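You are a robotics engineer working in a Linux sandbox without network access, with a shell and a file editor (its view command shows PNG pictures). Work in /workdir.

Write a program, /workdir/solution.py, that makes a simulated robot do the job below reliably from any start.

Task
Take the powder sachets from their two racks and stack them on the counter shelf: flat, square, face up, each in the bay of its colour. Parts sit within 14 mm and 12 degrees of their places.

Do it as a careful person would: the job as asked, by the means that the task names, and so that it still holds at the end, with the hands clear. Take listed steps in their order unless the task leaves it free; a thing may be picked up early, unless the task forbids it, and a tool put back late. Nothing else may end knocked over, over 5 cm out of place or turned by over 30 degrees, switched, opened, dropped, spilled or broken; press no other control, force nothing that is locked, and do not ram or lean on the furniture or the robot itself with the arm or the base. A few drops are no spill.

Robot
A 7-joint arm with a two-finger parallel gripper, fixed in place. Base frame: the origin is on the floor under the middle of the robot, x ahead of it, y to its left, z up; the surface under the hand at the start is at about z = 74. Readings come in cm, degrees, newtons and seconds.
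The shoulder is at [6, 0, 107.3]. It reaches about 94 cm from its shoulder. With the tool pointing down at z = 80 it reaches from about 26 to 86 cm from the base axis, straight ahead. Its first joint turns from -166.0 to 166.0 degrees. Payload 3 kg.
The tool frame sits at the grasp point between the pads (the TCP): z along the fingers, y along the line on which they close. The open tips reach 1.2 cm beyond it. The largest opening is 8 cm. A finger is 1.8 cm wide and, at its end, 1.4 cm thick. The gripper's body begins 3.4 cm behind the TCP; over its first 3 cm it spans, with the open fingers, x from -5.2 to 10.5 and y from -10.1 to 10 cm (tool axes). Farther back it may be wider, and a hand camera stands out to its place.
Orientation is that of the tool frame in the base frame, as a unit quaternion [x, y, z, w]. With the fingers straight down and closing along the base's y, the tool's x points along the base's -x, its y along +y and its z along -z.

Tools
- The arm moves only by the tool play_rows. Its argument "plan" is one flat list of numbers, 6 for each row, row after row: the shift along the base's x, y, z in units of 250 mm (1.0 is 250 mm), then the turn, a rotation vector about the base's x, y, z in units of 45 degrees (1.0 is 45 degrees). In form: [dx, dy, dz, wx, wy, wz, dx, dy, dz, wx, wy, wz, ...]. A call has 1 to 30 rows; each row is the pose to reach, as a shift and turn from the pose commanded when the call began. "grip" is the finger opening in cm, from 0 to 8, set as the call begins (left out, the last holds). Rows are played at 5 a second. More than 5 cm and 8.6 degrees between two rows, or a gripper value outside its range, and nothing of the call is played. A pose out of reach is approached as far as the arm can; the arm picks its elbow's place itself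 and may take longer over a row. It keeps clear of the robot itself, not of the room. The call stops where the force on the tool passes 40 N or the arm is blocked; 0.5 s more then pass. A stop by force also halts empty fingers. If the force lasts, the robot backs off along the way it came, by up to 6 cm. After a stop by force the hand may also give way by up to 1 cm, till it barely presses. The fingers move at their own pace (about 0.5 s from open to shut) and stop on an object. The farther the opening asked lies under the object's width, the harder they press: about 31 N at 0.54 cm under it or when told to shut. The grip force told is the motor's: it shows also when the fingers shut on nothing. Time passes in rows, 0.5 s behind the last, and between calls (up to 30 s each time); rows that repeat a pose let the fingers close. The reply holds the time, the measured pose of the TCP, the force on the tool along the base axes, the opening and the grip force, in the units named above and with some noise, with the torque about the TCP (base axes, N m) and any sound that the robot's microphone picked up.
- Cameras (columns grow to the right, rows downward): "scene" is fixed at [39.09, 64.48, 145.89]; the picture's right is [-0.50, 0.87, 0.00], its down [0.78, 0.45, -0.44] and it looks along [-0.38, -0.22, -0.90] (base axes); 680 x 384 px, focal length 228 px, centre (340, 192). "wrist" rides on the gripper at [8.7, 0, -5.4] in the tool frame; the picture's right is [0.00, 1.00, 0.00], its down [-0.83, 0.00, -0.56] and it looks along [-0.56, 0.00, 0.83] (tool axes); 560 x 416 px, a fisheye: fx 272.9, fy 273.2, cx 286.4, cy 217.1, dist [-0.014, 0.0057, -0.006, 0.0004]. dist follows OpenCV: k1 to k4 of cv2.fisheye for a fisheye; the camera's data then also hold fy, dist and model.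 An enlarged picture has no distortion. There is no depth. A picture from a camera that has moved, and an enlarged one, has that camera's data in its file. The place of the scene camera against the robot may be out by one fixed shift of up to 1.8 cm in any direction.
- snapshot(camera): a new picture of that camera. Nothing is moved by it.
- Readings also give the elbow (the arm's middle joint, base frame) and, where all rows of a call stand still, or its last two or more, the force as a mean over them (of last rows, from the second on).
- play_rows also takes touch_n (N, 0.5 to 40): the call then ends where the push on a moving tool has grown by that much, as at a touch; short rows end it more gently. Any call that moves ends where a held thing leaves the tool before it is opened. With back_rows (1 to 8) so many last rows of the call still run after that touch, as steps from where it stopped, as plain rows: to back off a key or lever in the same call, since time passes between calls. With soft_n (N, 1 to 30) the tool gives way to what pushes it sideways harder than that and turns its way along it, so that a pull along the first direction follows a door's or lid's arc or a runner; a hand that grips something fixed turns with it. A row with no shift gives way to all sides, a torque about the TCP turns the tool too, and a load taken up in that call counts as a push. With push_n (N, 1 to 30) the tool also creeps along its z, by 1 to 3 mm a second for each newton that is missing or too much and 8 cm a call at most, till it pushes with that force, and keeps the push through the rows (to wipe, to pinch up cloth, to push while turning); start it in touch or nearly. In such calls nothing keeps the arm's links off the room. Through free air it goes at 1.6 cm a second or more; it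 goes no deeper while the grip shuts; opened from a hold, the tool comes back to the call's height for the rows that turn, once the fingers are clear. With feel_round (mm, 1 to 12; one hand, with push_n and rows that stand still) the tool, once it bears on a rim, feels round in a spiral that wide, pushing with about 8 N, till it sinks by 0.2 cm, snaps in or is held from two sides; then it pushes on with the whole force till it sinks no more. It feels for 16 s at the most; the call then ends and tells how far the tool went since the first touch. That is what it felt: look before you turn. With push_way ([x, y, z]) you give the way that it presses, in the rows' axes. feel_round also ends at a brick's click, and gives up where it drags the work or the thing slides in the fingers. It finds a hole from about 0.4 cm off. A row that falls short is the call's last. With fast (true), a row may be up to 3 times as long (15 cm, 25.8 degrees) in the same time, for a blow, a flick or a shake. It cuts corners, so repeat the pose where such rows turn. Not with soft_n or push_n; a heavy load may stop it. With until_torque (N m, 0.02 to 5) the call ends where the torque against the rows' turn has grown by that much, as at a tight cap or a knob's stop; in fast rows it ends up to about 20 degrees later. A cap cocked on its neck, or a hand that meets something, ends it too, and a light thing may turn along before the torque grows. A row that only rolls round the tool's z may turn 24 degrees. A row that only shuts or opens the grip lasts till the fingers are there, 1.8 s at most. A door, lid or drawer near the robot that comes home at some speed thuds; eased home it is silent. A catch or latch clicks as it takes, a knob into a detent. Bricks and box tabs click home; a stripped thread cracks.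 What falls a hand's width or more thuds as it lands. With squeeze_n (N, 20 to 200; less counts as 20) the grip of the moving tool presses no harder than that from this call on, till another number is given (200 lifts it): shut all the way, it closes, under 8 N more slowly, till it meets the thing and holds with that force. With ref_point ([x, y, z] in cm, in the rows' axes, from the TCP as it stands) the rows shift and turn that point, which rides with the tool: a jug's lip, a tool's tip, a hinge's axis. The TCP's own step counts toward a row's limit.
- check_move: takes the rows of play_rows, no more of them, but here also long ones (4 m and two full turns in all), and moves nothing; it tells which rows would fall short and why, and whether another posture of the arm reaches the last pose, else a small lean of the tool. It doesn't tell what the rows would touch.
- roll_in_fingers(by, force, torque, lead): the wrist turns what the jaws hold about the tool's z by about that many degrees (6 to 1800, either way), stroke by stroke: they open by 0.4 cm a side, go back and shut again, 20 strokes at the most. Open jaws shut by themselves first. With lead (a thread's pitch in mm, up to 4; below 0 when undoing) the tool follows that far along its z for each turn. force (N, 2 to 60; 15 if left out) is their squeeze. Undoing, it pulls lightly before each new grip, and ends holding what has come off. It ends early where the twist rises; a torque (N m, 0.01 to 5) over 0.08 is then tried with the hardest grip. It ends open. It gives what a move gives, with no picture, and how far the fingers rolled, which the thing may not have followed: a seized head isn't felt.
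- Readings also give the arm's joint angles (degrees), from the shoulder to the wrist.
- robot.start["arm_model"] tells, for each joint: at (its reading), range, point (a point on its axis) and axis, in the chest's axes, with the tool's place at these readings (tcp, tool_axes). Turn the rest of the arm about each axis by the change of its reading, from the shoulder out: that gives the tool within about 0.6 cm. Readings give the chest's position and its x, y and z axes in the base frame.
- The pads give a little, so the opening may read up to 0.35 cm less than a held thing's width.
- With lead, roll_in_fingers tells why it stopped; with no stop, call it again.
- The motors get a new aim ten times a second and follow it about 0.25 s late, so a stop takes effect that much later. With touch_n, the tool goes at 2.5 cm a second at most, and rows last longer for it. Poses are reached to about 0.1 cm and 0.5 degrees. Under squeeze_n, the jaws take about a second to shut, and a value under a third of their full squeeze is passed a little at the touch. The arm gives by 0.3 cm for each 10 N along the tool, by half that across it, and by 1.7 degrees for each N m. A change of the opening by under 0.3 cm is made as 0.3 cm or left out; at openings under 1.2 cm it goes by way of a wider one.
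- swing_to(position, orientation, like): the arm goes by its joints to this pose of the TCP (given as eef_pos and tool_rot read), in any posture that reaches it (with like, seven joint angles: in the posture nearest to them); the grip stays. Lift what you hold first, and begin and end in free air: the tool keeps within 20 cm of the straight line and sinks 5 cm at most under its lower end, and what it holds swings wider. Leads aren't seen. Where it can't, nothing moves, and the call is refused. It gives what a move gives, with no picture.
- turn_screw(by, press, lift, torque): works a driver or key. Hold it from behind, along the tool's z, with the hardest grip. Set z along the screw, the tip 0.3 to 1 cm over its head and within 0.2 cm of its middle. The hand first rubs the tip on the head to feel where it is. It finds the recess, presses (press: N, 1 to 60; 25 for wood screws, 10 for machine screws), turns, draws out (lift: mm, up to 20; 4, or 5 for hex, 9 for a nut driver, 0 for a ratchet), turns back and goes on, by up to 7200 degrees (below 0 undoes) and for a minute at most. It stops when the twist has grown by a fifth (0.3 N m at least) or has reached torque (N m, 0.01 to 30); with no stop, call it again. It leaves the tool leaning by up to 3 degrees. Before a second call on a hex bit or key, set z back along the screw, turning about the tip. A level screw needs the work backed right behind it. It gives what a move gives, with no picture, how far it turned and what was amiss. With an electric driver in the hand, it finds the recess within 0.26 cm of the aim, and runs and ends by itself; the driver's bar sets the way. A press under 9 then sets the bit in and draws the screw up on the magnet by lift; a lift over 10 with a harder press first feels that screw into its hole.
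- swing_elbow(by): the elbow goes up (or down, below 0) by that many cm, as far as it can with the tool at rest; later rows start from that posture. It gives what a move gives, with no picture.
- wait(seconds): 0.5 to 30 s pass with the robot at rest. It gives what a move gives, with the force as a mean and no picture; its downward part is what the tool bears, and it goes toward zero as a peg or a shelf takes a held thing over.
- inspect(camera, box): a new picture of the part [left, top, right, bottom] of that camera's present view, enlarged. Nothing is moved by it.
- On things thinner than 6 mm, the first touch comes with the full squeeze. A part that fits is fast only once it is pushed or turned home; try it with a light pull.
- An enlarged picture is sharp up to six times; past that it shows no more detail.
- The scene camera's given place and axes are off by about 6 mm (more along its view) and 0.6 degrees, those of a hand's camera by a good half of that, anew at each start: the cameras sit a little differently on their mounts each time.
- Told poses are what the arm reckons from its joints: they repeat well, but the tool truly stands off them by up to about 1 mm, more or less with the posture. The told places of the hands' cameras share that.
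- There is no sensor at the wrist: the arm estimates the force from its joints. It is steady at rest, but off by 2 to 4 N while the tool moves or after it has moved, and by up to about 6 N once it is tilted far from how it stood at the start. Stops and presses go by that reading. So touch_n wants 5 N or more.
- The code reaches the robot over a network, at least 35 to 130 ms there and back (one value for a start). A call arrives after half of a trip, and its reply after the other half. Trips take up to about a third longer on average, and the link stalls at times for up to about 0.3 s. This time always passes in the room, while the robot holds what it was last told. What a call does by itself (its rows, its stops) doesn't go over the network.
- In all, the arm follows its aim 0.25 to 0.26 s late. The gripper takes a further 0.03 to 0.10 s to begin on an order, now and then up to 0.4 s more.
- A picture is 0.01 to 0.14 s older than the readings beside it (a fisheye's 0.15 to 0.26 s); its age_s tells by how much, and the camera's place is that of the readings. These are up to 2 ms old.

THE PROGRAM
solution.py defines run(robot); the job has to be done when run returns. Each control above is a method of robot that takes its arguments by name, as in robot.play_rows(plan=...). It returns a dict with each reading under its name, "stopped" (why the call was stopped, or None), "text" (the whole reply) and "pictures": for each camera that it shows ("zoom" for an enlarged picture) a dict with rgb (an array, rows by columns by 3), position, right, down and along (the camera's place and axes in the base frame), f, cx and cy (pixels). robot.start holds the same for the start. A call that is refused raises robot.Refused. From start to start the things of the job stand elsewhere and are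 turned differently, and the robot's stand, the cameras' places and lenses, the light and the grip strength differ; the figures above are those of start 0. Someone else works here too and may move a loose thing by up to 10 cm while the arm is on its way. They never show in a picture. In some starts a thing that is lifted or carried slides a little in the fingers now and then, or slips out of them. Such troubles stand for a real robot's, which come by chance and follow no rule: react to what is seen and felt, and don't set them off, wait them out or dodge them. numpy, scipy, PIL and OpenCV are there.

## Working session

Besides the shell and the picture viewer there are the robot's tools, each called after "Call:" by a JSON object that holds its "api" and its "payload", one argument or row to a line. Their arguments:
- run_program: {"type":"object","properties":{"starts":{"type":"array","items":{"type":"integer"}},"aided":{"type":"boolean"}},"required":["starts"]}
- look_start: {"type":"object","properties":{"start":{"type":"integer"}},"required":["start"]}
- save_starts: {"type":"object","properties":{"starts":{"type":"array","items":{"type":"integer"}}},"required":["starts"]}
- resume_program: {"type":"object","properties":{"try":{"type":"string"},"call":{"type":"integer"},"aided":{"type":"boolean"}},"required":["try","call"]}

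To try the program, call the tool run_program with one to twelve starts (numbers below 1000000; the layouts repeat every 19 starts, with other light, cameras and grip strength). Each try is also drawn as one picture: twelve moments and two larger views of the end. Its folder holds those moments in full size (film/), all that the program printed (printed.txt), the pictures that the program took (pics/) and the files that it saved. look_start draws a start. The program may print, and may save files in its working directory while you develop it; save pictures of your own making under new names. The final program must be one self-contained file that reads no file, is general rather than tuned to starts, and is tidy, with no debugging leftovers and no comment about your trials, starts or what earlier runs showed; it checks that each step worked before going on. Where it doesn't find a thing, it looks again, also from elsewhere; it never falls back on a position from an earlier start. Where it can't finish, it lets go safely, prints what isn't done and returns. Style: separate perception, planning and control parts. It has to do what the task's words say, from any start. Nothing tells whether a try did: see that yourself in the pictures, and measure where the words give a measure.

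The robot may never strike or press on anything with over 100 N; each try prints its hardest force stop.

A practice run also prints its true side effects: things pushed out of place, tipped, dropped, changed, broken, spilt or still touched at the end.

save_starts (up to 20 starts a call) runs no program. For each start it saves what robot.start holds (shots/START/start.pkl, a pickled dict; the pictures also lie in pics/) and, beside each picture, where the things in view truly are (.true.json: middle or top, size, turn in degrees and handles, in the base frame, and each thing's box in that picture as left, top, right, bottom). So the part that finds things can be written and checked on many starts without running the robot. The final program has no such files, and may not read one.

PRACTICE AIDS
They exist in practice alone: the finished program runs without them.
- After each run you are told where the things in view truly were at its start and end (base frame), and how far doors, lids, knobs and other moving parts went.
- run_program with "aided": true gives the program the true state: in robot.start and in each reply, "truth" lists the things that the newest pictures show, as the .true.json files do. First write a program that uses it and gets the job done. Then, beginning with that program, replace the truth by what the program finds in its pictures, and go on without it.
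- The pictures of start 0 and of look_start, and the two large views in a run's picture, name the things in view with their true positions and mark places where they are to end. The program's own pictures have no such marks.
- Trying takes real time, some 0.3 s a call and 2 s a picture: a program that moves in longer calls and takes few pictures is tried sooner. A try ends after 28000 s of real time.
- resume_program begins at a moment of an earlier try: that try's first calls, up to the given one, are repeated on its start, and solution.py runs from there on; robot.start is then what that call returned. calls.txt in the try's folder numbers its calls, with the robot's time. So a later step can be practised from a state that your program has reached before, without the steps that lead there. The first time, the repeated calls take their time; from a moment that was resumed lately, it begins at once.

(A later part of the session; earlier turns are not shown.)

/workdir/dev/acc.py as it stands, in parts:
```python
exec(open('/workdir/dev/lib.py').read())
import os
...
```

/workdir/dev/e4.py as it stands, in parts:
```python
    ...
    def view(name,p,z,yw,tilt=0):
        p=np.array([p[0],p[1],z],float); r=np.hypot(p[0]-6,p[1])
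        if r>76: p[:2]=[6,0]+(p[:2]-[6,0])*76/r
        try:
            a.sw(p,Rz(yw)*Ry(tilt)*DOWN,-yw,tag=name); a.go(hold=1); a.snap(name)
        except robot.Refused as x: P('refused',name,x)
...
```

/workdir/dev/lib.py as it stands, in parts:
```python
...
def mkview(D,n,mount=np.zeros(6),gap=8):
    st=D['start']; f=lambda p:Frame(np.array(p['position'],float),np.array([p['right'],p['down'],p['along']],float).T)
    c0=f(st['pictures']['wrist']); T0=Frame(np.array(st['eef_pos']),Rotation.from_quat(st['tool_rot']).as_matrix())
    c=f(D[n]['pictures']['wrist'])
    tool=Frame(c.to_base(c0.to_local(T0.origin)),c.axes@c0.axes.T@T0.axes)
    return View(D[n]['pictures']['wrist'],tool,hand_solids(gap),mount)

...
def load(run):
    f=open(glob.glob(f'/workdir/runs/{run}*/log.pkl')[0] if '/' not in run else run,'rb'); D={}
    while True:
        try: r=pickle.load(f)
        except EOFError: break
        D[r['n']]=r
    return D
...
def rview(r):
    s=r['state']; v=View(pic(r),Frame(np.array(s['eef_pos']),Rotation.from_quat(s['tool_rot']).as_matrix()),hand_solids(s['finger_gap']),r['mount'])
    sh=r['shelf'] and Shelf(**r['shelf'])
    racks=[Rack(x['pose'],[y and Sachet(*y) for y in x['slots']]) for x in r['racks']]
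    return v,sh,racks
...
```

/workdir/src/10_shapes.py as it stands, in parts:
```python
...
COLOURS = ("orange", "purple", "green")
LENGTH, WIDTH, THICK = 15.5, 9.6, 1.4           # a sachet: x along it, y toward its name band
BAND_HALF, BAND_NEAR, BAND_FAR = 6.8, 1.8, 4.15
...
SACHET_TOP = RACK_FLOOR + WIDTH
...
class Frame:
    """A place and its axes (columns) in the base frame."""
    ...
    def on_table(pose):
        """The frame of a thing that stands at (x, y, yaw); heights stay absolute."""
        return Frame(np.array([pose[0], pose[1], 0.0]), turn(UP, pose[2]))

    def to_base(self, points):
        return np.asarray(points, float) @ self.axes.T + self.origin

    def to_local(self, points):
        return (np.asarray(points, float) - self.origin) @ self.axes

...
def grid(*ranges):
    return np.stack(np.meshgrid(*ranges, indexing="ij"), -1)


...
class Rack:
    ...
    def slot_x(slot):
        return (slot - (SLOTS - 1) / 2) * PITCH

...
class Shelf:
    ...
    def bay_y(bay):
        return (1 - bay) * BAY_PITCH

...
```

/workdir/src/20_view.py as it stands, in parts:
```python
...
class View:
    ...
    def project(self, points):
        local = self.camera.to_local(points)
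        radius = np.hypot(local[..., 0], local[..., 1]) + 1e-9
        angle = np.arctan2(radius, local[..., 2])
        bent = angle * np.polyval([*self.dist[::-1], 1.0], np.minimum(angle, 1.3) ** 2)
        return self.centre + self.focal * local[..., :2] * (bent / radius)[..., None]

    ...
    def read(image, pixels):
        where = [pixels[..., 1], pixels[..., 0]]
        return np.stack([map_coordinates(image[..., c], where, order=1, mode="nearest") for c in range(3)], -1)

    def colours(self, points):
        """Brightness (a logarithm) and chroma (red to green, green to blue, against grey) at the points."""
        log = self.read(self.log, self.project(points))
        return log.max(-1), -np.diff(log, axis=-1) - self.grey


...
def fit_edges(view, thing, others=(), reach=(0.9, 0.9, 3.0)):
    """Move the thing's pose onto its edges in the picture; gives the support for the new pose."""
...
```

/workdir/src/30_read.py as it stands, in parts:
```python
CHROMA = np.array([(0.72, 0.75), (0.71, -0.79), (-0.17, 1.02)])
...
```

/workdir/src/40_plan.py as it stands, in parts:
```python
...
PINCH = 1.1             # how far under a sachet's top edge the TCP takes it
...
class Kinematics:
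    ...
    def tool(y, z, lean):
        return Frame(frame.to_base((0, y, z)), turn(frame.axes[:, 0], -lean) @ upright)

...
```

View /tmp/a.png

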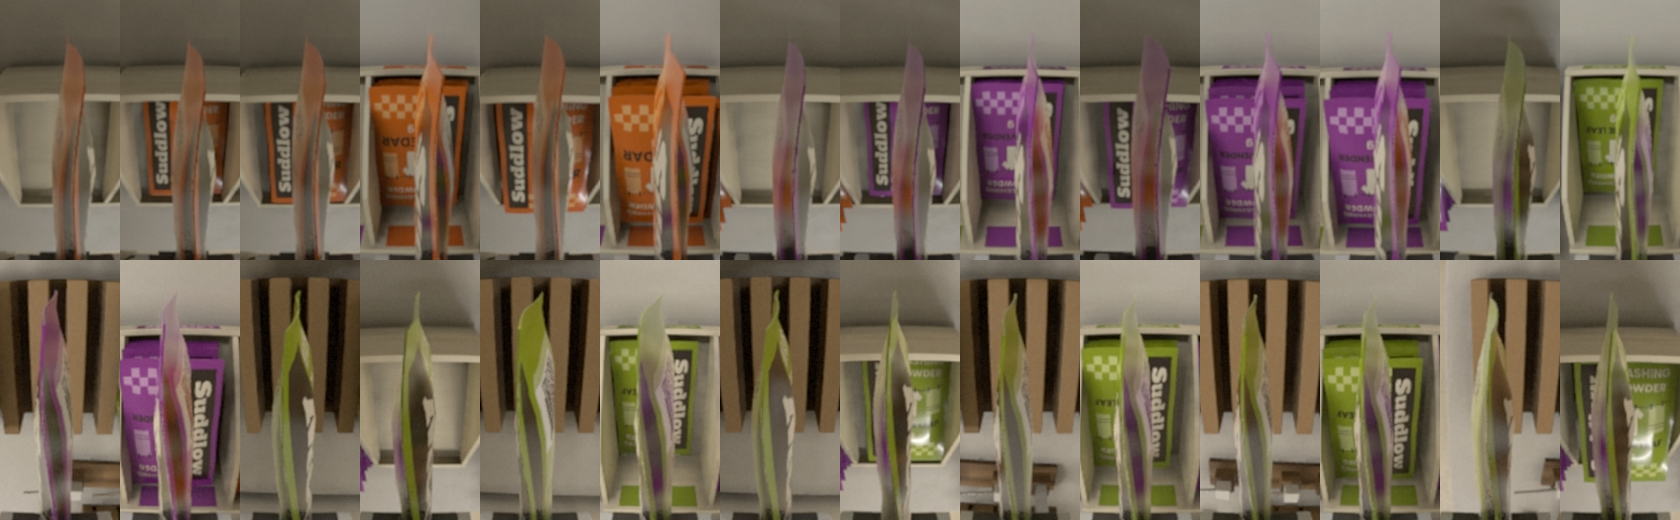

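```bash
cd /workdir; cat > /tmp/h.py <<'E'
exec(open('/workdir/dev/lib.py').read())
def read_held(view):
    xs = LENGTH / 2 + np.arange(-2.0, 2.5, 0.05)
    ys = np.arange(-2.0, 2.01, 0.05)
    strip = view.read(view.log, view.project(view.tool.to_base(grid(xs, ys, [WIDTH - PINCH])[:, :, 0])))
    beside = np.stack([strip[:, :6].mean(1), strip[:, -6:].mean(1)], 1)
    ground = beside[:, :1] + (beside[:, 1:] - beside[:, :1]) * np.linspace(0, 1, len(ys))[:, None]
    ridge = np.linalg.norm(np.diff(strip - ground, axis=-1), axis=-1)[:, 20:-20].max(1)
    ridge2 = np.linalg.norm((strip - ground), axis=-1)[:, 20:-20].max(1)
    return xs,ridge,ridge2
R=[];ims=[]
for run in ('009_start0','009_start2','009_start5','009_start7'):
    D=load(run)
    for n,r in D.items():
        if 'wrist' not in r['pictures'] or r['state']['finger_gap']>1.5: continue
        v,sh,racks=rview(r)
        loc=Frame.on_table(sh.pose).to_local(v.tool.origin)
        if abs(loc[1])>14: continue
        H=[v.tool.to_local(t['centre']) for t in r['truth'] if 'powder' in t['name'] and t['centre'][2]>88]
        if not H: continue
        xs,a,b=read_held(v); H=H[0]
        out=[]
        for ridge,th in ((a,.06),(a,.09),(b,.12)):
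            k=np.nonzero(ridge>th)[0]; out.append(xs[k[-1]]-LENGTH/2-H[0] if len(k) else 9)
        R.append((int(run[9:]),n,H[0],H[2],*out,a[-15:].max(),a[:15].min(),b[-15:].max()))
R=np.array(R); print(len(R)); 
for s in (0,2,5,7): print(s,np.percentile(R[R[:,0]==s,4:],[0,10,50,90,100],axis=0).T.round(2).tolist())
E
python3 /tmp/h.py
cat > /tmp/s.py <<'E'
exec(open('/workdir/dev/lib.py').read())
R=[]
for run in ('009_start0','009_start2','009_start5','009_start7','009_start1','009_start3'):
    D=load(run)
    for n,r in D.items():
        if 'wrist' not in r['pictures'] or len(r['racks'])<2 or n<40 or r['state']['finger_gap']<1.5 or r['state']['finger_gap']==4.0: continue
        v,sh,racks=rview(r)
        for rack in racks:
            F=Frame.on_table(rack.pose); loc=F.to_local(v.tool.origin)
            if abs(loc[1])>2 or abs(loc[0])>22: continue
            if n+3 not in D and any(m in D and 'scene' in D[m]['pictures'] for m in (n+1,)): continue
            fit_edges(v,rack,[sh]); F=Frame.on_table(rack.pose)
            for k in range(9):
                a=abs(loc[0]-rack.slot_x(k))
                if a>4: continue
                P=F.to_base(grid(rack.slot_x(k)+np.arange(-.5,.51,.05),np.arange(-6,6,.3),[SACHET_TOP-.3]))[:,:,0]
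                br,ch=v.colours(P)
                d=np.linalg.norm(ch[...,None,:]-CHROMA,axis=-1).min(0)   # y, colour
                m=np.percentile(d,35,axis=0)
                s=rack.slots[k]
                R.append((COLOURS.index(s.colour) if s else 3,a,*m))
R=np.array(R); np.save('/tmp/R.npy',R)
for a0,a1 in ((0,1),(2,4)):
  for c in range(4):
    g=(R[:,0]==c)&(R[:,1]>=a0)&(R[:,1]<a1); print(a0,c,g.sum(),np.percentile(R[g,2:],[0,50,100],axis=0).T.round(2).tolist() if g.any() else '')
E
python3 /tmp/s.py
```

```text
67
0 [[-0.13, -0.1, 0.05, 1.33, 1.48], [-0.18, -0.16, -0.05, 0.03, 0.04], [-1.05, -0.27, -0.14, 2.44, 2.62], [0.01, 0.01, 0.02, 0.05, 0.05], [0.16, 0.18, 0.3, 0.35, 0.38], [0.02, 0.02, 0.06, 0.26, 0.3]]
2 [[-0.19, -0.13, -0.02, 1.22, 1.35], [-0.24, -0.18, -0.07, 0.01, 0.05], [-1.04, -0.65, -0.09, 2.43, 2.47], [0.02, 0.02, 0.04, 0.05, 0.05], [0.13, 0.14, 0.2, 0.32, 0.34], [0.04, 0.04, 0.09, 0.27, 0.29]]
5 [[-0.29, -0.25, 0.17, 0.7, 0.89], [-0.56, -0.35, 0.11, 0.21, 0.24], [-1.06, -0.67, 0.11, 2.48, 2.54], [0.01, 0.01, 0.02, 0.05, 0.05], [0.08, 0.11, 0.24, 0.33, 0.35], [0.02, 0.03, 0.05, 0.29, 0.3]]
7 [[-0.12, -0.04, 0.02, 0.11, 0.14], [-0.17, -0.09, -0.03, 0.09, 0.1], [-0.11, -0.09, 0.75, 2.36, 2.48], [0.01, 0.02, 0.02, 0.03, 0.03], [0.09, 0.11, 0.3, 0.36, 0.37], [0.03, 0.04, 0.11, 0.2, 0.21]]Traceback (most recent call last):
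  File "/tmp/s.py", line 21, in <module>
    R.append((COLOURS.index(s.colour) if s else 3,a,*m))
              ~~~~~~~~~~~~~^^^^^^^^^^
ValueError: tuple.index(x): x not in tuple
```

```bash
cd /workdir; sed -i 's/                s=rack.slots\[k\]/                s=rack.slots[k]\n                if s and not s.colour: continue/' /tmp/s.py; python3 /tmp/s.py
```

```text
0 0 36 [[0.24, 0.44, 0.63], [0.65, 0.95, 1.1], [0.51, 0.84, 0.93]]
0 1 39 [[0.69, 0.8, 0.87], [0.41, 0.54, 0.72], [0.8, 0.89, 0.98]]
0 2 40 [[0.46, 0.62, 0.68], [1.06, 1.09, 1.13], [0.22, 0.32, 0.63]]
0 3 0 
2 0 4 [[0.14, 0.14, 0.23], [0.98, 0.99, 1.0], [0.65, 0.7, 0.73]]
2 1 32 [[0.53, 0.67, 0.75], [0.09, 0.42, 0.63], [0.76, 0.88, 0.93]]
2 2 64 [[0.42, 0.64, 0.76], [0.72, 0.87, 1.23], [0.08, 0.42, 0.77]]
2 3 100 [[0.48, 0.67, 0.73], [0.9, 1.02, 1.14], [0.68, 0.8, 0.84]]
```

```bash
cd /workdir; python3 - <<'E'
s=open('/tmp/s.py').read()
a=s.index("                P=F.to_base"); b=s.index("                s=rack.slots")
s=s[:a]+'''                cam=F.to_local(v.camera.origin)
                P=F.to_base(grid(rack.slot_x(k)+np.arange(-.7,.71,.1),np.arange(-6,6,.1),[SACHET_TOP-2]))[:,:,0]
                lg=v.read(v.log,v.project(P)); hp=lg-uniform_filter1d(lg,31,axis=1)
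                e=np.sqrt((hp**2).mean((1,2)))
                ch=-np.diff(lg,axis=-1); ec=np.sqrt(ch.var(1).sum(-1))
                m=(e.max(),np.sqrt((e**2).mean()),ec.max())
'''+s[b:]
s=s.replace("r['state']['finger_gap']<1.5 or r['state']['finger_gap']==4.0","r['state']['finger_gap']<1.5").replace('.round(2)','.round(3)')
s=s.replace("if a>4: continue","if a>4 or rack.slots[k] is None and a<1 and r['state']['finger_gap']<4.1: continue")
open('/tmp/s.py','w').write(s)
E
python3 /tmp/s.py
```

```text
0 0 36 [[0.154, 0.239, 0.311], [0.113, 0.145, 0.176], [0.148, 0.222, 0.334]]
0 1 41 [[0.147, 0.216, 0.282], [0.108, 0.14, 0.167], [0.129, 0.2, 0.348]]
0 2 42 [[0.171, 0.234, 0.301], [0.118, 0.153, 0.179], [0.148, 0.2, 0.27]]
0 3 0 
2 0 4 [[0.289, 0.351, 0.393], [0.149, 0.189, 0.205], [0.26, 0.328, 0.337]]
2 1 32 [[0.104, 0.174, 0.406], [0.075, 0.11, 0.207], [0.146, 0.188, 0.306]]
2 2 65 [[0.108, 0.211, 0.434], [0.077, 0.123, 0.221], [0.162, 0.225, 0.342]]
2 3 106 [[0.067, 0.157, 0.272], [0.052, 0.114, 0.191], [0.063, 0.098, 0.168]]
```

```bash
cd /workdir; sed -i 's/np.arange(-6,6,.1),\[SACHET_TOP-2\]/np.sign(cam[1])*np.arange(-2.5,6.5,.1),[SACHET_TOP-2]/; s/if a>4 or rack.slots\[k\] is None and a<1 and r\[.state.\]\[.finger_gap.\]<4.1: continue/if a>4: continue/' /tmp/s.py; python3 /tmp/s.py
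```

```text
0 0 36 [[0.182, 0.271, 0.344], [0.134, 0.171, 0.21], [0.159, 0.212, 0.307]]
0 1 41 [[0.156, 0.262, 0.325], [0.122, 0.168, 0.208], [0.142, 0.202, 0.308]]
0 2 42 [[0.227, 0.275, 0.352], [0.15, 0.184, 0.217], [0.135, 0.21, 0.274]]
0 3 0 
2 0 4 [[0.32, 0.378, 0.422], [0.16, 0.198, 0.217], [0.219, 0.267, 0.289]]
2 1 32 [[0.116, 0.188, 0.448], [0.074, 0.116, 0.22], [0.161, 0.202, 0.34]]
2 2 65 [[0.122, 0.228, 0.486], [0.08, 0.135, 0.241], [0.17, 0.266, 0.343]]
2 3 106 [[0.031, 0.059, 0.094], [0.023, 0.042, 0.061], [0.041, 0.071, 0.101]]
```

```bash
cd /workdir; cat > /tmp/b.py <<'E'
exec(open('/workdir/dev/lib.py').read())
HUES=CHROMA / np.linalg.norm(CHROMA, axis=1, keepdims=True)
def match_band(view, pose, level, colour, things):
    cell, slack = 0.1, 3.0
    xs, ys = (np.arange(-half, half + cell / 2, cell) for half in (LENGTH / 2 + slack, WIDTH / 2 + slack))
    x, y = np.meshgrid(xs, ys, indexing="ij")
    n = int(slack / cell)
    inner = np.s_[n:-n, n:-n]
    band = ((np.abs(x) < BAND_HALF) & (y > BAND_NEAR) & (y < BAND_FAR))[inner]
    ring = ((np.abs(x) < BAND_HALF + 0.6) & (y > BAND_NEAR - 0.5) & (y < BAND_FAR + 0.4))[inner] & ~band
    weight = 1 + 2.0 * (np.abs(x) > BAND_HALF - 0.6)[inner]
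    pattern = weight * ring / (weight * ring).sum() - weight * band / (weight * band).sum()
    best=(-9,)
    for yaw in np.arange(-15,15.1,1.5):
        frame = Frame.on_table(pose + (0, 0, yaw))
        points = frame.to_base(grid(xs, ys, [level + 0.75 * THICK])[:, :, 0])
        tint = np.clip(view.colours(points)[1] @ HUES[COLOURS.index(colour)] / 0.25 - 0.8, 0, 1)
        score = cv2.matchTemplate(tint.astype(np.float32), pattern.astype(np.float32), cv2.TM_CCORR)
        i, j = np.unravel_index(score.argmax(), score.shape)
        if score[i,j]>best[0]: best=(score[i,j],(i-n)*cell,(j-n)*cell,yaw)
    return best
R=[]
for run in ('009_start0','009_start2','009_start5','009_start7'):
    D=load(run)
    for n,r in D.items():
        if 'wrist' not in r['pictures'] or r['state']['finger_gap']<4.1 or not r['shelf'] or not any(r['shelf']['counts']): continue
        v,sh,racks=rview(r); F=Frame.on_table(sh.pose)
        loc=F.to_local(v.tool.origin)
        if abs(loc[1])>15: continue
        bay=int(round(1-(loc[1]-1)/12)); lev=74.8+1.45*(sh.counts[bay]-1)
        H=[F.to_local(t['centre'])-(0,sh.bay_y(bay),0) for t in r['truth'] if 'powder' in t['name'] and abs(t['centre'][2]-lev-.7)<.3]
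        H=[h for h in H if np.hypot(*h[:2])<3]
        if not H: continue
        place=np.append(F.to_base([0,sh.bay_y(bay),0])[:2],sh.pose[2])
        t=time.time()
        m=[match_band(v,place,lev+d,sh.colours[bay],[]) for d in (0,-1.45,1.45,2.9)]
        R.append((int(run[9:]),n,bay,sh.counts[bay],m[0][0],m[0][1]-H[0][0],m[0][2]-H[0][1],m[0][3],*[k[0]-m[0][0] for k in m[1:]]))
print(time.time()-t)
R=np.array(R); print(len(R)); print(np.percentile(R[:,4:],[0,10,50,90,100],axis=0)); print(R[np.argsort(R[:,4])[:5]]); print(R[np.argsort(-R[:,8:].max(1))[:8]])
E
python3 /tmp/b.py
```

```text
0.6024353504180908
67
[[ 0.71 -0.34 -0.21 -1.5  -0.11 -0.29 -0.38]
 [ 0.73 -0.08 -0.11  0.   -0.07 -0.21 -0.37]
 [ 0.81  0.15  0.01  0.    0.01 -0.13 -0.29]
 [ 0.85  0.32  0.21  1.5   0.11 -0.09 -0.16]
 [ 0.88  0.38  0.29  1.5   0.13 -0.07 -0.11]]
[[  0.   314.     2.     1.     0.71  -0.03  -0.17   0.     0.01  -0.11  -0.24]
 [  5.   327.     2.     1.     0.72   0.02   0.08   1.5    0.02  -0.11  -0.24]
 [  0.   352.     2.     3.     0.72   0.02  -0.09   1.5   -0.    -0.14  -0.23]
 [  2.   301.     2.     1.     0.72  -0.24  -0.06   0.     0.    -0.12  -0.24]
 [  0.   371.     2.     4.     0.73   0.25  -0.18   0.     0.11  -0.12  -0.12]]
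[[  0.   276.     1.     5.     0.78   0.15  -0.11   0.     0.13  -0.11  -0.16]
 [  0.   170.     0.     6.     0.76   0.18  -0.2    0.     0.12  -0.1   -0.2 ]
 [  7.   386.     2.     5.     0.75   0.19   0.17   0.     0.12  -0.07  -0.16]
 [  0.   390.     2.     5.     0.74   0.22  -0.21   0.     0.12  -0.09  -0.17]
 [  5.   183.     0.     6.     0.78   0.35   0.02   1.5    0.11  -0.09  -0.2 ]
 [  5.   278.     1.     5.     0.79   0.3    0.05   0.     0.11  -0.09  -0.17]
 [  5.   404.     2.     5.     0.75   0.29   0.     0.     0.11  -0.08  -0.16]
 [  2.   399.     2.     5.     0.76   0.05   0.03   1.5    0.11  -0.1   -0.17]]
```

```bash
cd /workdir && ls && ls src dev && wc -l src/* && cat src/00_head.py src/10_shapes.py
```

```text
dev
pics
runs
shots
solution.py
src
start0
dev:
acc.py
base.py
build.sh
cam.py
e1.py
e2.py
e3.py
e4.py
e5.py
harness.py
kin.py
lib.py
mont.py
x1.py

src:
00_head.py
10_shapes.py
20_view.py
30_read.py
40_plan.py
50_control.py
60_job.py
   16 src/00_head.py
  203 src/10_shapes.py
  220 src/20_view.py
   57 src/30_read.py
  121 src/40_plan.py
   68 src/50_control.py
  170 src/60_job.py
  855 total
"""Stack the powder sachets from their two racks in the bays of the counter shelf.

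A sachet is wider than the gripper opens, so it is pinched by its faces at the
top edge, stood on its lower edge beside one wall of its bay, and then tipped
over with a finger under it until it lies face up.

Parts: shapes, perception, planning, control, the job.  Units: cm, degrees, N.
"""
from dataclasses import dataclass, field, replace

import cv2
import numpy as np
from scipy.ndimage import map_coordinates, uniform_filter1d
from scipy.optimize import least_squares
from scipy.spatial.transform import Rotation

# =============================================================================
# Shapes
# =============================================================================

TABLE = 74.0
UP = np.array([0.0, 0.0, 1.0])
COLOURS = ("orange", "purple", "green")

LENGTH, WIDTH, THICK = 15.5, 9.6, 1.4           # a sachet: x along it, y toward its name band
BAND_HALF, BAND_NEAR, BAND_FAR = 6.8, 1.8, 4.15

SLOTS, PITCH, SLOT_WIDTH = 9, 3.5, 1.7          # a rack: x runs along its slots' row
RACK_HALF, BLOCK_HALF = 16.3, 8.15
RACK_FLOOR, RACK_TOP = 74.5, 79.5
SACHET_TOP = RACK_FLOOR + WIDTH

BAY_PITCH, WALL = 12.0, 0.6                     # the shelf: x runs from lip to back wall
BAY_DEEP, BAY_WIDE = 8.6, 5.7                   # half the inside of a bay
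SHELF_FLOOR, LIP_TOP, WALL_TOP, BACK_TOP = 74.8, 76.5, 84.3, 85.0
WALL_KNEE = 1.7                                 # where the dividers' slope ends
LABEL_HALF, LABEL_LOW, LABEL_HIGH = 4.5, 81.0, 84.0

PALM, TIP = 3.4, 1.2                            # the hand's body behind, its tips beyond the TCP


def turn(axis, degrees):
    return Rotation.from_rotvec(np.radians(degrees) * np.asarray(axis, float)).as_matrix()


def wrap(degrees):
    return (degrees + 180.0) % 360.0 - 180.0


@dataclass
class Frame:
    """A place and its axes (columns) in the base frame."""
    origin: np.ndarray
    axes: np.ndarray

    @staticmethod
    def on_table(pose):
        """The frame of a thing that stands at (x, y, yaw); heights stay absolute."""
        return Frame(np.array([pose[0], pose[1], 0.0]), turn(UP, pose[2]))

    def to_base(self, points):
        return np.asarray(points, float) @ self.axes.T + self.origin

    def to_local(self, points):
        return (np.asarray(points, float) - self.origin) @ self.axes

    def shifted(self, shift):
        return Frame(self.origin + shift, self.axes)


def box(x, y, z):
    """A solid as six half-spaces (normal, offset), from its three ranges."""
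    return np.array([[-1, 0, 0, -min(x)], [1, 0, 0, max(x)], [0, -1, 0, -min(y)],
                     [0, 1, 0, max(y)], [0, 0, -1, -min(z)], [0, 0, 1, max(z)]], float)


def grid(*ranges):
    return np.stack(np.meshgrid(*ranges, indexing="ij"), -1)


def along_edges(edges, spacing):
    """Sample points on line segments, with the direction of the segment at each."""
    points, tangents = [], []
    for a, b in np.array(edges, float):
        length = np.linalg.norm(b - a)
        count = max(2, int(length / spacing))
        points.append(a + np.outer((np.arange(count) + 0.5) / count, b - a))
        tangents.append(np.tile((b - a) / length, (count, 1)))
    return np.vstack(points), np.vstack(tangents)


@dataclass
class Sachet:
    colour: str
    facing: int         # its printed face looks along (+1) or against (-1) the rack's x


@dataclass
class Rack:
    pose: np.ndarray
    slots: list = field(default_factory=lambda: [Sachet("", 0)] * SLOTS)
    BRIGHT_TOPS = False
    PERIOD = (PITCH, 0.0, 0.0)

    @staticmethod
    def slot_x(slot):
        return (slot - (SLOTS - 1) / 2) * PITCH

    @staticmethod
    def tints():
        """The range of its colours' distances from the table's grey."""
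        return 0.25, np.inf

    def blocks(self):
        sides = [self.slot_x(k) + s * SLOT_WIDTH / 2 for k in range(SLOTS) for s in (-1, 1)]
        return np.reshape([-RACK_HALF] + sides + [RACK_HALF], (-1, 2))

    def solids(self):
        solids = [box(x, (-BLOCK_HALF, BLOCK_HALF), (TABLE, RACK_TOP)) for x in self.blocks()]
        solids.append(box((-RACK_HALF, RACK_HALF), (-BLOCK_HALF, BLOCK_HALF), (TABLE, RACK_FLOOR)))
        for k, sachet in enumerate(self.slots):
            if sachet:
                x = self.slot_x(k)
                solids.append(box((x - 0.5, x + 0.5), (-LENGTH / 2, LENGTH / 2), (RACK_FLOOR, SACHET_TOP)))
        return solids

    def edges(self):
        y, z = BLOCK_HALF, RACK_TOP
        sides = [((x, -y, z), (x, y, z)) for x in self.blocks().ravel()]
        ends = [((a + 0.2, s * y, z), (b - 0.2, s * y, z)) for a, b in self.blocks() for s in (-1, 1)]
        feet = [((-RACK_HALF, s * y, TABLE), (RACK_HALF, s * y, TABLE)) for s in (-1, 1)]
        return along_edges(sides + ends + ends + feet, 0.8)

    def outline(self):
        corners = list(grid((-RACK_HALF, RACK_HALF), (-BLOCK_HALF, BLOCK_HALF), (TABLE, RACK_TOP)).reshape(-1, 3))
        corners += [(self.slot_x(k), s * LENGTH / 2, SACHET_TOP)
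                    for k, sachet in enumerate(self.slots) if sachet for s in (-1, 1)]
        return np.array(corners)


@dataclass
class Shelf:
    pose: np.ndarray
    colours: list = field(default_factory=list)
    counts: list = field(default_factory=lambda: [0, 0, 0])
    BRIGHT_TOPS = True
    PERIOD = (0.0, BAY_PITCH, 0.0)

    @staticmethod
    def bay_y(bay):
        return (1 - bay) * BAY_PITCH

    def tints(self):
        return 0.06, np.inf if any(self.counts) else 0.3

    def level(self, bay):
        return SHELF_FLOOR + THICK * self.counts[bay]

    def solids(self):
        deep, wide = BAY_DEEP + WALL, 1.5 * BAY_PITCH + WALL / 2
        solids = [box((-deep, deep), (-wide, wide), (TABLE, SHELF_FLOOR)),
                  box((-deep, -BAY_DEEP), (-wide, wide), (TABLE, LIP_TOP)),
                  box((BAY_DEEP, deep), (-wide, wide), (TABLE, BACK_TOP))]
        slope = np.array([LIP_TOP - WALL_TOP, 0, WALL_KNEE + BAY_DEEP])
        slope /= np.linalg.norm(slope)
        for y in BAY_PITCH * np.arange(-1.5, 2):
            divider = box((-BAY_DEEP, BAY_DEEP), (y - WALL / 2, y + WALL / 2), (TABLE, WALL_TOP))
            solids.append(np.vstack([divider, np.append(slope, slope @ (WALL_KNEE, 0, WALL_TOP))]))
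        for bay in range(3):
            y = self.bay_y(bay)
            solids.append(box((-8.2, 8.2), (y - 5.3, y + 5.3), (TABLE, self.level(bay))))
        return solids

    def edges(self):
        """The rims of the walls' tops, each running with its top on the left."""
        deep, wide = BAY_DEEP + WALL, 1.5 * BAY_PITCH + WALL / 2
        edges = [((x, -s * wide, z), (x, s * wide, z)) for x, z, s in
                 ((-deep, LIP_TOP, -1), (-BAY_DEEP, LIP_TOP, 1), (BAY_DEEP, BACK_TOP, -1), (deep, BACK_TOP, 1))]
        for y in BAY_PITCH * np.arange(-1.5, 2):
            for s in (-1, 1):
                side = y - s * WALL / 2
                line = [(-BAY_DEEP, side, LIP_TOP), (WALL_KNEE, side, WALL_TOP), (BAY_DEEP, side, WALL_TOP)][::s]
                edges += [line[:2], line[1:]]
        return along_edges(edges, 0.7)

    def outline(self):
        deep, wide = BAY_DEEP + WALL, 1.5 * BAY_PITCH + WALL / 2
        profile = ((-deep, TABLE), (-deep, LIP_TOP), (WALL_KNEE, WALL_TOP), (deep, BACK_TOP), (deep, TABLE))
        return np.array([(x, y, z) for x, z in profile for y in (-wide, wide)])


@dataclass
class Lying:
    """A sachet that lies face up on something at `level`."""
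    pose: np.ndarray
    level: float
    BRIGHT_TOPS = False

    @staticmethod
    def solids():
        return []

    def edges(self):
        seam, face = self.level + THICK / 2, self.level + 0.85 * THICK
        x, y = LENGTH / 2, WIDTH / 2
        rim = [(-x, -y, seam), (x, -y, seam), (x, y, seam), (-x, y, seam)]
        band = [(-BAND_HALF, BAND_NEAR, face), (BAND_HALF, BAND_NEAR, face),
                (BAND_HALF, BAND_FAR, seam + 0.1), (-BAND_HALF, BAND_FAR, seam + 0.1)]
        edges = [(loop[k - 1], loop[k]) for loop in (rim, band, band) for k in range(4)]
        return along_edges(edges + 2 * [band[1:3], band[::3]], 0.5)


def hand_solids(opening):
    """The hand as its own camera sees it, in the tool frame."""
    fingers = [box((-1.3, 1.3), (s * (opening / 2 - 0.2), s * (opening / 2 + 3.0)), (-4, TIP + 0.2)) for s in (-1, 1)]
    return fingers + [box((-3.2, 3.2), (-11, 11), (-12, -PALM + 0.3))]
```

```bash
cd /workdir && cat src/20_view.py src/30_read.py
```

```text
# =============================================================================
# Perception
# =============================================================================

def hidden(eye, points, solids):
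    """Which of the points lie behind one of the convex solids, seen from the eye."""
    rays = points - eye
    blocked = np.zeros(rays.shape[:-1], bool)
    for solid in solids:
        room = solid[:, 3] - 0.04 - solid[:, :3] @ eye
        rate = rays @ solid[:, :3].T
        rate[np.abs(rate) < 1e-9] = 1e-9
        cut = room / rate
        enter = np.where(rate < 0, cut, 0).max(-1)
        leave = np.where(rate > 0, cut, 1).min(-1)
        blocked |= np.maximum(enter, 0) < np.minimum(leave, 1)
    return blocked


class View:
    """A picture of the hand camera.  `mount` is the camera's error: turn (rad) and shift."""

    def __init__(self, picture, tool, hand, mount):
        self.rgb = np.asarray(picture["rgb"], np.float32)
        self.log = np.log(cv2.GaussianBlur(self.rgb, (0, 0), 0.8) + 12.0)
        self.focal = np.array([picture["f"], picture.get("fy", picture["f"])])
        self.centre = np.array([picture["cx"], picture["cy"]])
        self.dist = picture["dist"]
        self.told = Frame(np.array(picture["position"], float),
                          np.array([picture["right"], picture["down"], picture["along"]], float).T)
        self.tool, self.hand = tool, hand
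        chroma = -np.diff(self.log, axis=-1)
        plain = chroma[(np.abs(chroma - (0.06, 0.15)) < 0.25).all(-1) & (self.rgb.min(-1) > 40)]
        self.grey = np.percentile(plain, 25, axis=0) if len(plain) > 1000 else np.array([0.05, 0.1])
        self.remount(mount)

    def remount(self, mount):
        self.camera = Frame(self.told.to_base(mount[3:]), self.told.axes @ Rotation.from_rotvec(mount[:3]).as_matrix())

    def project(self, points):
        local = self.camera.to_local(points)
        radius = np.hypot(local[..., 0], local[..., 1]) + 1e-9
        angle = np.arctan2(radius, local[..., 2])
        bent = angle * np.polyval([*self.dist[::-1], 1.0], np.minimum(angle, 1.3) ** 2)
        return self.centre + self.focal * local[..., :2] * (bent / radius)[..., None]

    def sees(self, points, things=()):
        """Which points are inside the picture and not behind the hand or one of the things."""
        pixels = self.project(points)
        seen = (pixels > 3).all(-1) & (pixels < np.array(self.rgb.shape[1::-1]) - 4).all(-1)
        seen &= np.linalg.norm((pixels - self.centre) / self.focal, axis=-1) < 1.0
        blockers = [(self.tool, self.hand)] + [(Frame.on_table(t.pose), t.solids()) for t in things]
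        for frame, solids in blockers:
            seen[seen] = ~hidden(frame.to_local(self.camera.origin), frame.to_local(points[seen]), solids)
        return seen

    @staticmethod
    def read(image, pixels):
        where = [pixels[..., 1], pixels[..., 0]]
        return np.stack([map_coordinates(image[..., c], where, order=1, mode="nearest") for c in range(3)], -1)

    def colours(self, points):
        """Brightness (a logarithm) and chroma (red to green, green to blue, against grey) at the points."""
        log = self.read(self.log, self.project(points))
        return log.max(-1), -np.diff(log, axis=-1) - self.grey


class EdgeMatch:
    """The edge strength across each visible edge point of a thing, at its assumed pose."""
    STEP = 0.5

    def __init__(self, view, thing, others, reach):
        frame = Frame.on_table(thing.pose)
        local, tangents = thing.edges()
        seen = view.sees(frame.to_base(local), [thing, *others])
        self.view, self.local = view, local[seen]
        points = frame.to_base(self.local)
        self.pixels = view.project(points)
        along = view.project(frame.to_base(self.local + 0.05 * tangents[seen])) - self.pixels
        along /= np.linalg.norm(along, axis=1, keepdims=True) + 1e-9
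        self.normals = along[:, ::-1] * (1, -1)
        self.slopes = np.stack([(self.offsets(thing.pose + step) / 0.02) for step in 0.02 * np.eye(3)], -1)
        span = np.abs(self.slopes) @ reach
        self.half = int((min(span.max(initial=0), 60) + 6) / self.STEP)
        across = self.STEP * np.arange(-self.half, self.half + 1)
        line = self.pixels[:, None] + across[:, None] * self.normals[:, None]
        colour = np.mean([view.read(view.log, line + k * along[:, None]) for k in (-2, 0, 2)], 0)
        gradient = np.gradient(colour, self.STEP, axis=1)
        self.strength = np.linalg.norm(gradient, axis=-1)
        if thing.BRIGHT_TOPS:
            self.strength *= gradient.sum(-1) > -0.3 * self.strength

    def offsets(self, pose):
        """How far the edges move in the picture, across themselves, if the thing is at `pose`."""
        moved = self.view.project(Frame.on_table(pose).to_base(self.local))
        return ((moved - self.pixels) * self.normals).sum(-1)

    def best_shift(self, reach):
        """The change of pose, within reach, that lays the most edges onto edges of the picture."""
        capped = self.strength / (self.strength + 0.06)
        sharp = capped - uniform_filter1d(capped, 17, axis=1)
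        shifts = grid(*[np.arange(-r, r + 1e-6, s) for r, s in zip(reach, (0.15, 0.15, 0.6))]).reshape(-1, 3)
        score = np.zeros(len(shifts))
        for profile, slope in zip(sharp, self.slopes):
            index = np.rint(shifts @ slope / self.STEP).astype(int) + self.half
            score += profile[np.clip(index, 0, 2 * self.half)]
        return shifts[score.argmax()]

    def lock(self, window):
        """Take for each point the strongest edge within `window` pixels."""
        width = int(window / self.STEP)
        part = self.strength[:, self.half - width:self.half + width + 1]
        best = part.argmax(1)
        inner = np.clip(best, 1, 2 * width - 1)
        left, peak, right = (part[np.arange(len(part)), inner + k] for k in (-1, 0, 1))
        fine = 0.5 * (right - left) / np.maximum(2 * peak - left - right, 1e-6)
        self.found = (inner - width + np.clip(fine, -1, 1)) * self.STEP
        self.weight = (best == inner) * (peak > 0.02) * peak / (peak + 0.05)
        return self

    def misfit(self, pose):
        return self.weight * (self.offsets(pose) - self.found)

    def support(self, pose):
        """The share of the edge points that have an edge of the picture right under them."""
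        hits = (self.weight > 0) & (np.abs(self.offsets(pose) - self.found) < 1.0)
        return hits.sum() / max(len(hits), 80)


def fit_edges(view, thing, others=(), reach=(0.9, 0.9, 3.0)):
    """Move the thing's pose onto its edges in the picture; gives the support for the new pose."""
    thing.pose = thing.pose + EdgeMatch(view, thing, others, reach).best_shift(reach)
    for window in (3.0, 2.5):
        match, prior = EdgeMatch(view, thing, others, np.zeros(3)).lock(window), thing.pose
        thing.pose = least_squares(lambda pose: np.append(match.misfit(pose), pose - prior), prior,
                                   loss="cauchy", f_scale=0.4, diff_step=1e-6).x
    return match.support(thing.pose)


def calibrate(views, shelf):
    """Find the hand camera's mounting error, and the shelf's pose, from views all round it."""
    spread = np.array([0.006] * 3 + [0.3] * 3)
    guess = np.append(np.zeros(6), shelf.pose)

    def misfit(values):
        for view in views:
            view.remount(values[:6])
        return np.concatenate([match.misfit(values[6:]) for match in matches] + [values[:6] / spread])

    for reach, window in ((1.5, 5.5), (0.9, 5.5), (0.6, 4.0), (0, 4.0), (0, 2.5), (0, 2.5)):
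        matches = []
        for view in views:
            shelf.pose = guess[6:]
            if reach:
                within = reach * np.array([1.0, 1.0, 2.0])
                shelf.pose = shelf.pose + EdgeMatch(view, shelf, (), within).best_shift(within)
            matches.append(EdgeMatch(view, shelf, (), np.zeros(3)).lock(window))
        guess = least_squares(misfit, guess, loss="soft_l1", f_scale=0.4, x_scale=np.append(spread, (1, 1, 3))).x
        misfit(guess)
    shelf.pose = guess[6:]
    return guess[:6], min(match.support(shelf.pose) for match in matches)


def silhouette(view, thing):
    """The thing's outline, cast from the camera onto the level of the racks' tops."""
    rays = Frame.on_table(thing.pose).to_base(thing.outline()) - view.camera.origin
    cast = view.camera.origin + rays * (RACK_TOP - view.camera.origin[2]) / rays[:, 2:]
    return cv2.convexHull(cast[:, :2].astype(np.float32))[:, 0]


def outline_matches(view, thing, others, radius, yaws):
    """Poses near the thing's at which its outline encloses tint and is ringed by grey, best first."""
    cell, span = 0.5, 30.0
    steps = np.arange(-radius - span, radius + span + cell / 2, cell)
    points = grid(thing.pose[0] + steps, thing.pose[1] + steps, [RACK_TOP])[:, :, 0]
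    tint = np.linalg.norm(view.colours(points)[1], axis=-1)
    least, most = thing.tints()
    evidence = np.clip(np.minimum(2 * (tint / least - 1), 4 * (1 - tint / most)), -1, 1) * view.sees(points)
    evidence = np.ascontiguousarray(evidence.T, np.float32)
    for other in others:
        cv2.fillConvexPoly(evidence, np.int32(np.rint((silhouette(view, other) - points[0, 0, :2]) / cell)), 0.0)
    found = []
    for yaw in yaws:
        inside = np.zeros((int(2 * span / cell) + 1,) * 2, np.float32)
        outline = silhouette(view, replace(thing, pose=np.append(thing.pose[:2], yaw)))
        cv2.fillConvexPoly(inside, np.int32(np.rint((outline - thing.pose[:2] + span) / cell)), 1.0)
        ring = cv2.dilate(inside, np.ones((7, 7))) - inside
        score = cv2.matchTemplate(evidence, inside / inside.sum() - 0.5 * ring / ring.sum(), cv2.TM_CCORR)
        for _ in range(3):
            _, best, _, where = cv2.minMaxLoc(score)
            found.append((best, np.append(thing.pose[:2] + np.array(where) * cell - radius, yaw)))
            cv2.circle(score, where, int(12 / cell), -9.0, -1)
    return sorted(found, key=lambda match: -match[0])


def search(view, thing, others, radius, swing):
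    """Look for the thing within `radius` and `swing` of its pose, and move it there; gives the support."""
    seeds = []
    for score, pose in outline_matches(view, thing, others, radius, thing.pose[2] + np.arange(-swing, swing + 1, 5.0)):
        if score > 0.3 and all(np.hypot(*(pose - old)[:2]) > 8 or abs(pose[2] - old[2]) > 20 for old in seeds):
            seeds.append(pose)
    found = []
    for pose in seeds[:4]:
        guess = replace(thing, pose=pose)
        for near in (6.0, 2.0):
            yaws = guess.pose[2] + near * np.arange(-2, 2.1, 0.4)
            guess.pose = outline_matches(view, guess, others, near, yaws)[0][1]
        period = turn(UP, guess.pose[2]) @ thing.PERIOD
        for pose in [guess.pose + k * period for k in (-1, 0, 1)]:
            guess.pose = pose
            support = fit_edges(view, guess, others, reach=(1.5, 1.5, 4.2))
            score = outline_matches(view, guess, others, 0.0, guess.pose[2:])[0][0]
            if score > 0.5:
                found.append((support + score, support, guess.pose))
    if not found:
        return 0.0
    _, support, thing.pose = max(found, key=lambda match: match[0])
    return support


CHROMA = np.array([(0.72, 0.75), (0.71, -0.79), (-0.17, 1.02)])


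def colour_votes(view, points):
    """For each colour, the share of the points that clearly have its hue."""
    chroma = view.colours(points.reshape(-1, 3))[1]
    along = chroma @ (CHROMA / np.linalg.norm(CHROMA, axis=1, keepdims=True)).T
    clear = along.max(1) > 0.35
    return np.bincount(along.argmax(1)[clear], minlength=len(COLOURS)) / max(len(chroma), 1)


def lettering(view, points, seen):
    """The contrast along rows of points 1 mm apart: high on the name band, low on a sachet's back."""
    brightness = view.read(view.log, view.project(points)).mean(-1)
    detail = brightness - uniform_filter1d(brightness, 21, axis=-1)
    return np.sqrt(np.mean(detail[seen] ** 2))


def read_bays(view, shelf):
    """The colour of each bay's label, or None unless all three are plain to see."""
    colours = []
    for bay in range(3):
        label = grid([BAY_DEEP], shelf.bay_y(bay) + np.linspace(-0.8, 0.8, 15) * LABEL_HALF,
                     np.linspace(LABEL_LOW + 0.6, LABEL_HIGH - 0.6, 4))
        votes = colour_votes(view, Frame.on_table(shelf.pose).to_base(label))
        colours.append(COLOURS[votes.argmax()] if votes.max() > 0.6 else None)
    return colours if set(colours) == set(COLOURS) else None


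def read_slot(view, rack, slot):
    """Votes for the colour of the sachet in the slot, and a vote (-1 to 1) for its facing."""
    frame, x = Frame.on_table(rack.pose), rack.slot_x(slot)
    aside = frame.to_local(view.camera.origin)[0] - x
    rim = frame.to_base(grid([x], np.arange(-7, 7, 0.2), SACHET_TOP - np.arange(0.1, 0.65, 0.1)))
    votes = colour_votes(view, rim[view.sees(rim)])
    band = grid([x + 0.52 * np.sign(aside)], np.arange(-4.5, 4.5, 0.1), SACHET_TOP - np.arange(1.3, 2.8, 0.15))
    band = frame.to_base(band[0].swapaxes(0, 1))
    seen = view.sees(band, [rack])
    if abs(aside) < 5 or seen.mean() < 0.8:
        return votes, 0.0
    return votes, np.sign(aside) * np.clip((lettering(view, band, seen) - 0.095) / 0.04, -1, 1)


def read_top(view, shelf, bay):
    """The top sachet of a bay: its support as lying flat, its pose in the bay, its colour votes, its lettering."""
    frame = Frame.on_table(shelf.pose)
    place = np.append(frame.to_base([0, shelf.bay_y(bay), 0])[:2], shelf.pose[2])
    sachet = Lying(place, shelf.level(bay) - THICK)
    below = replace(shelf, counts=[count - (k == bay) for k, count in enumerate(shelf.counts)])
    support = fit_edges(view, sachet, [below], reach=(1.8, 1.8, 9.0))
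    lying, top = Frame.on_table(sachet.pose), [shelf.level(bay)]
    face = lying.to_base(grid(np.arange(-7, 7, 0.4), np.arange(-4.2, 1.5, 0.4), top))
    band = lying.to_base(grid(np.arange(-4.5, 4.5, 0.1), np.arange(2.2, 3.5, 0.15), top)[:, :, 0].swapaxes(0, 1))
    offset = (sachet.pose - place) @ frame.axes
    return support, offset, colour_votes(view, face), lettering(view, band, np.ones(band.shape[:2], bool))
```

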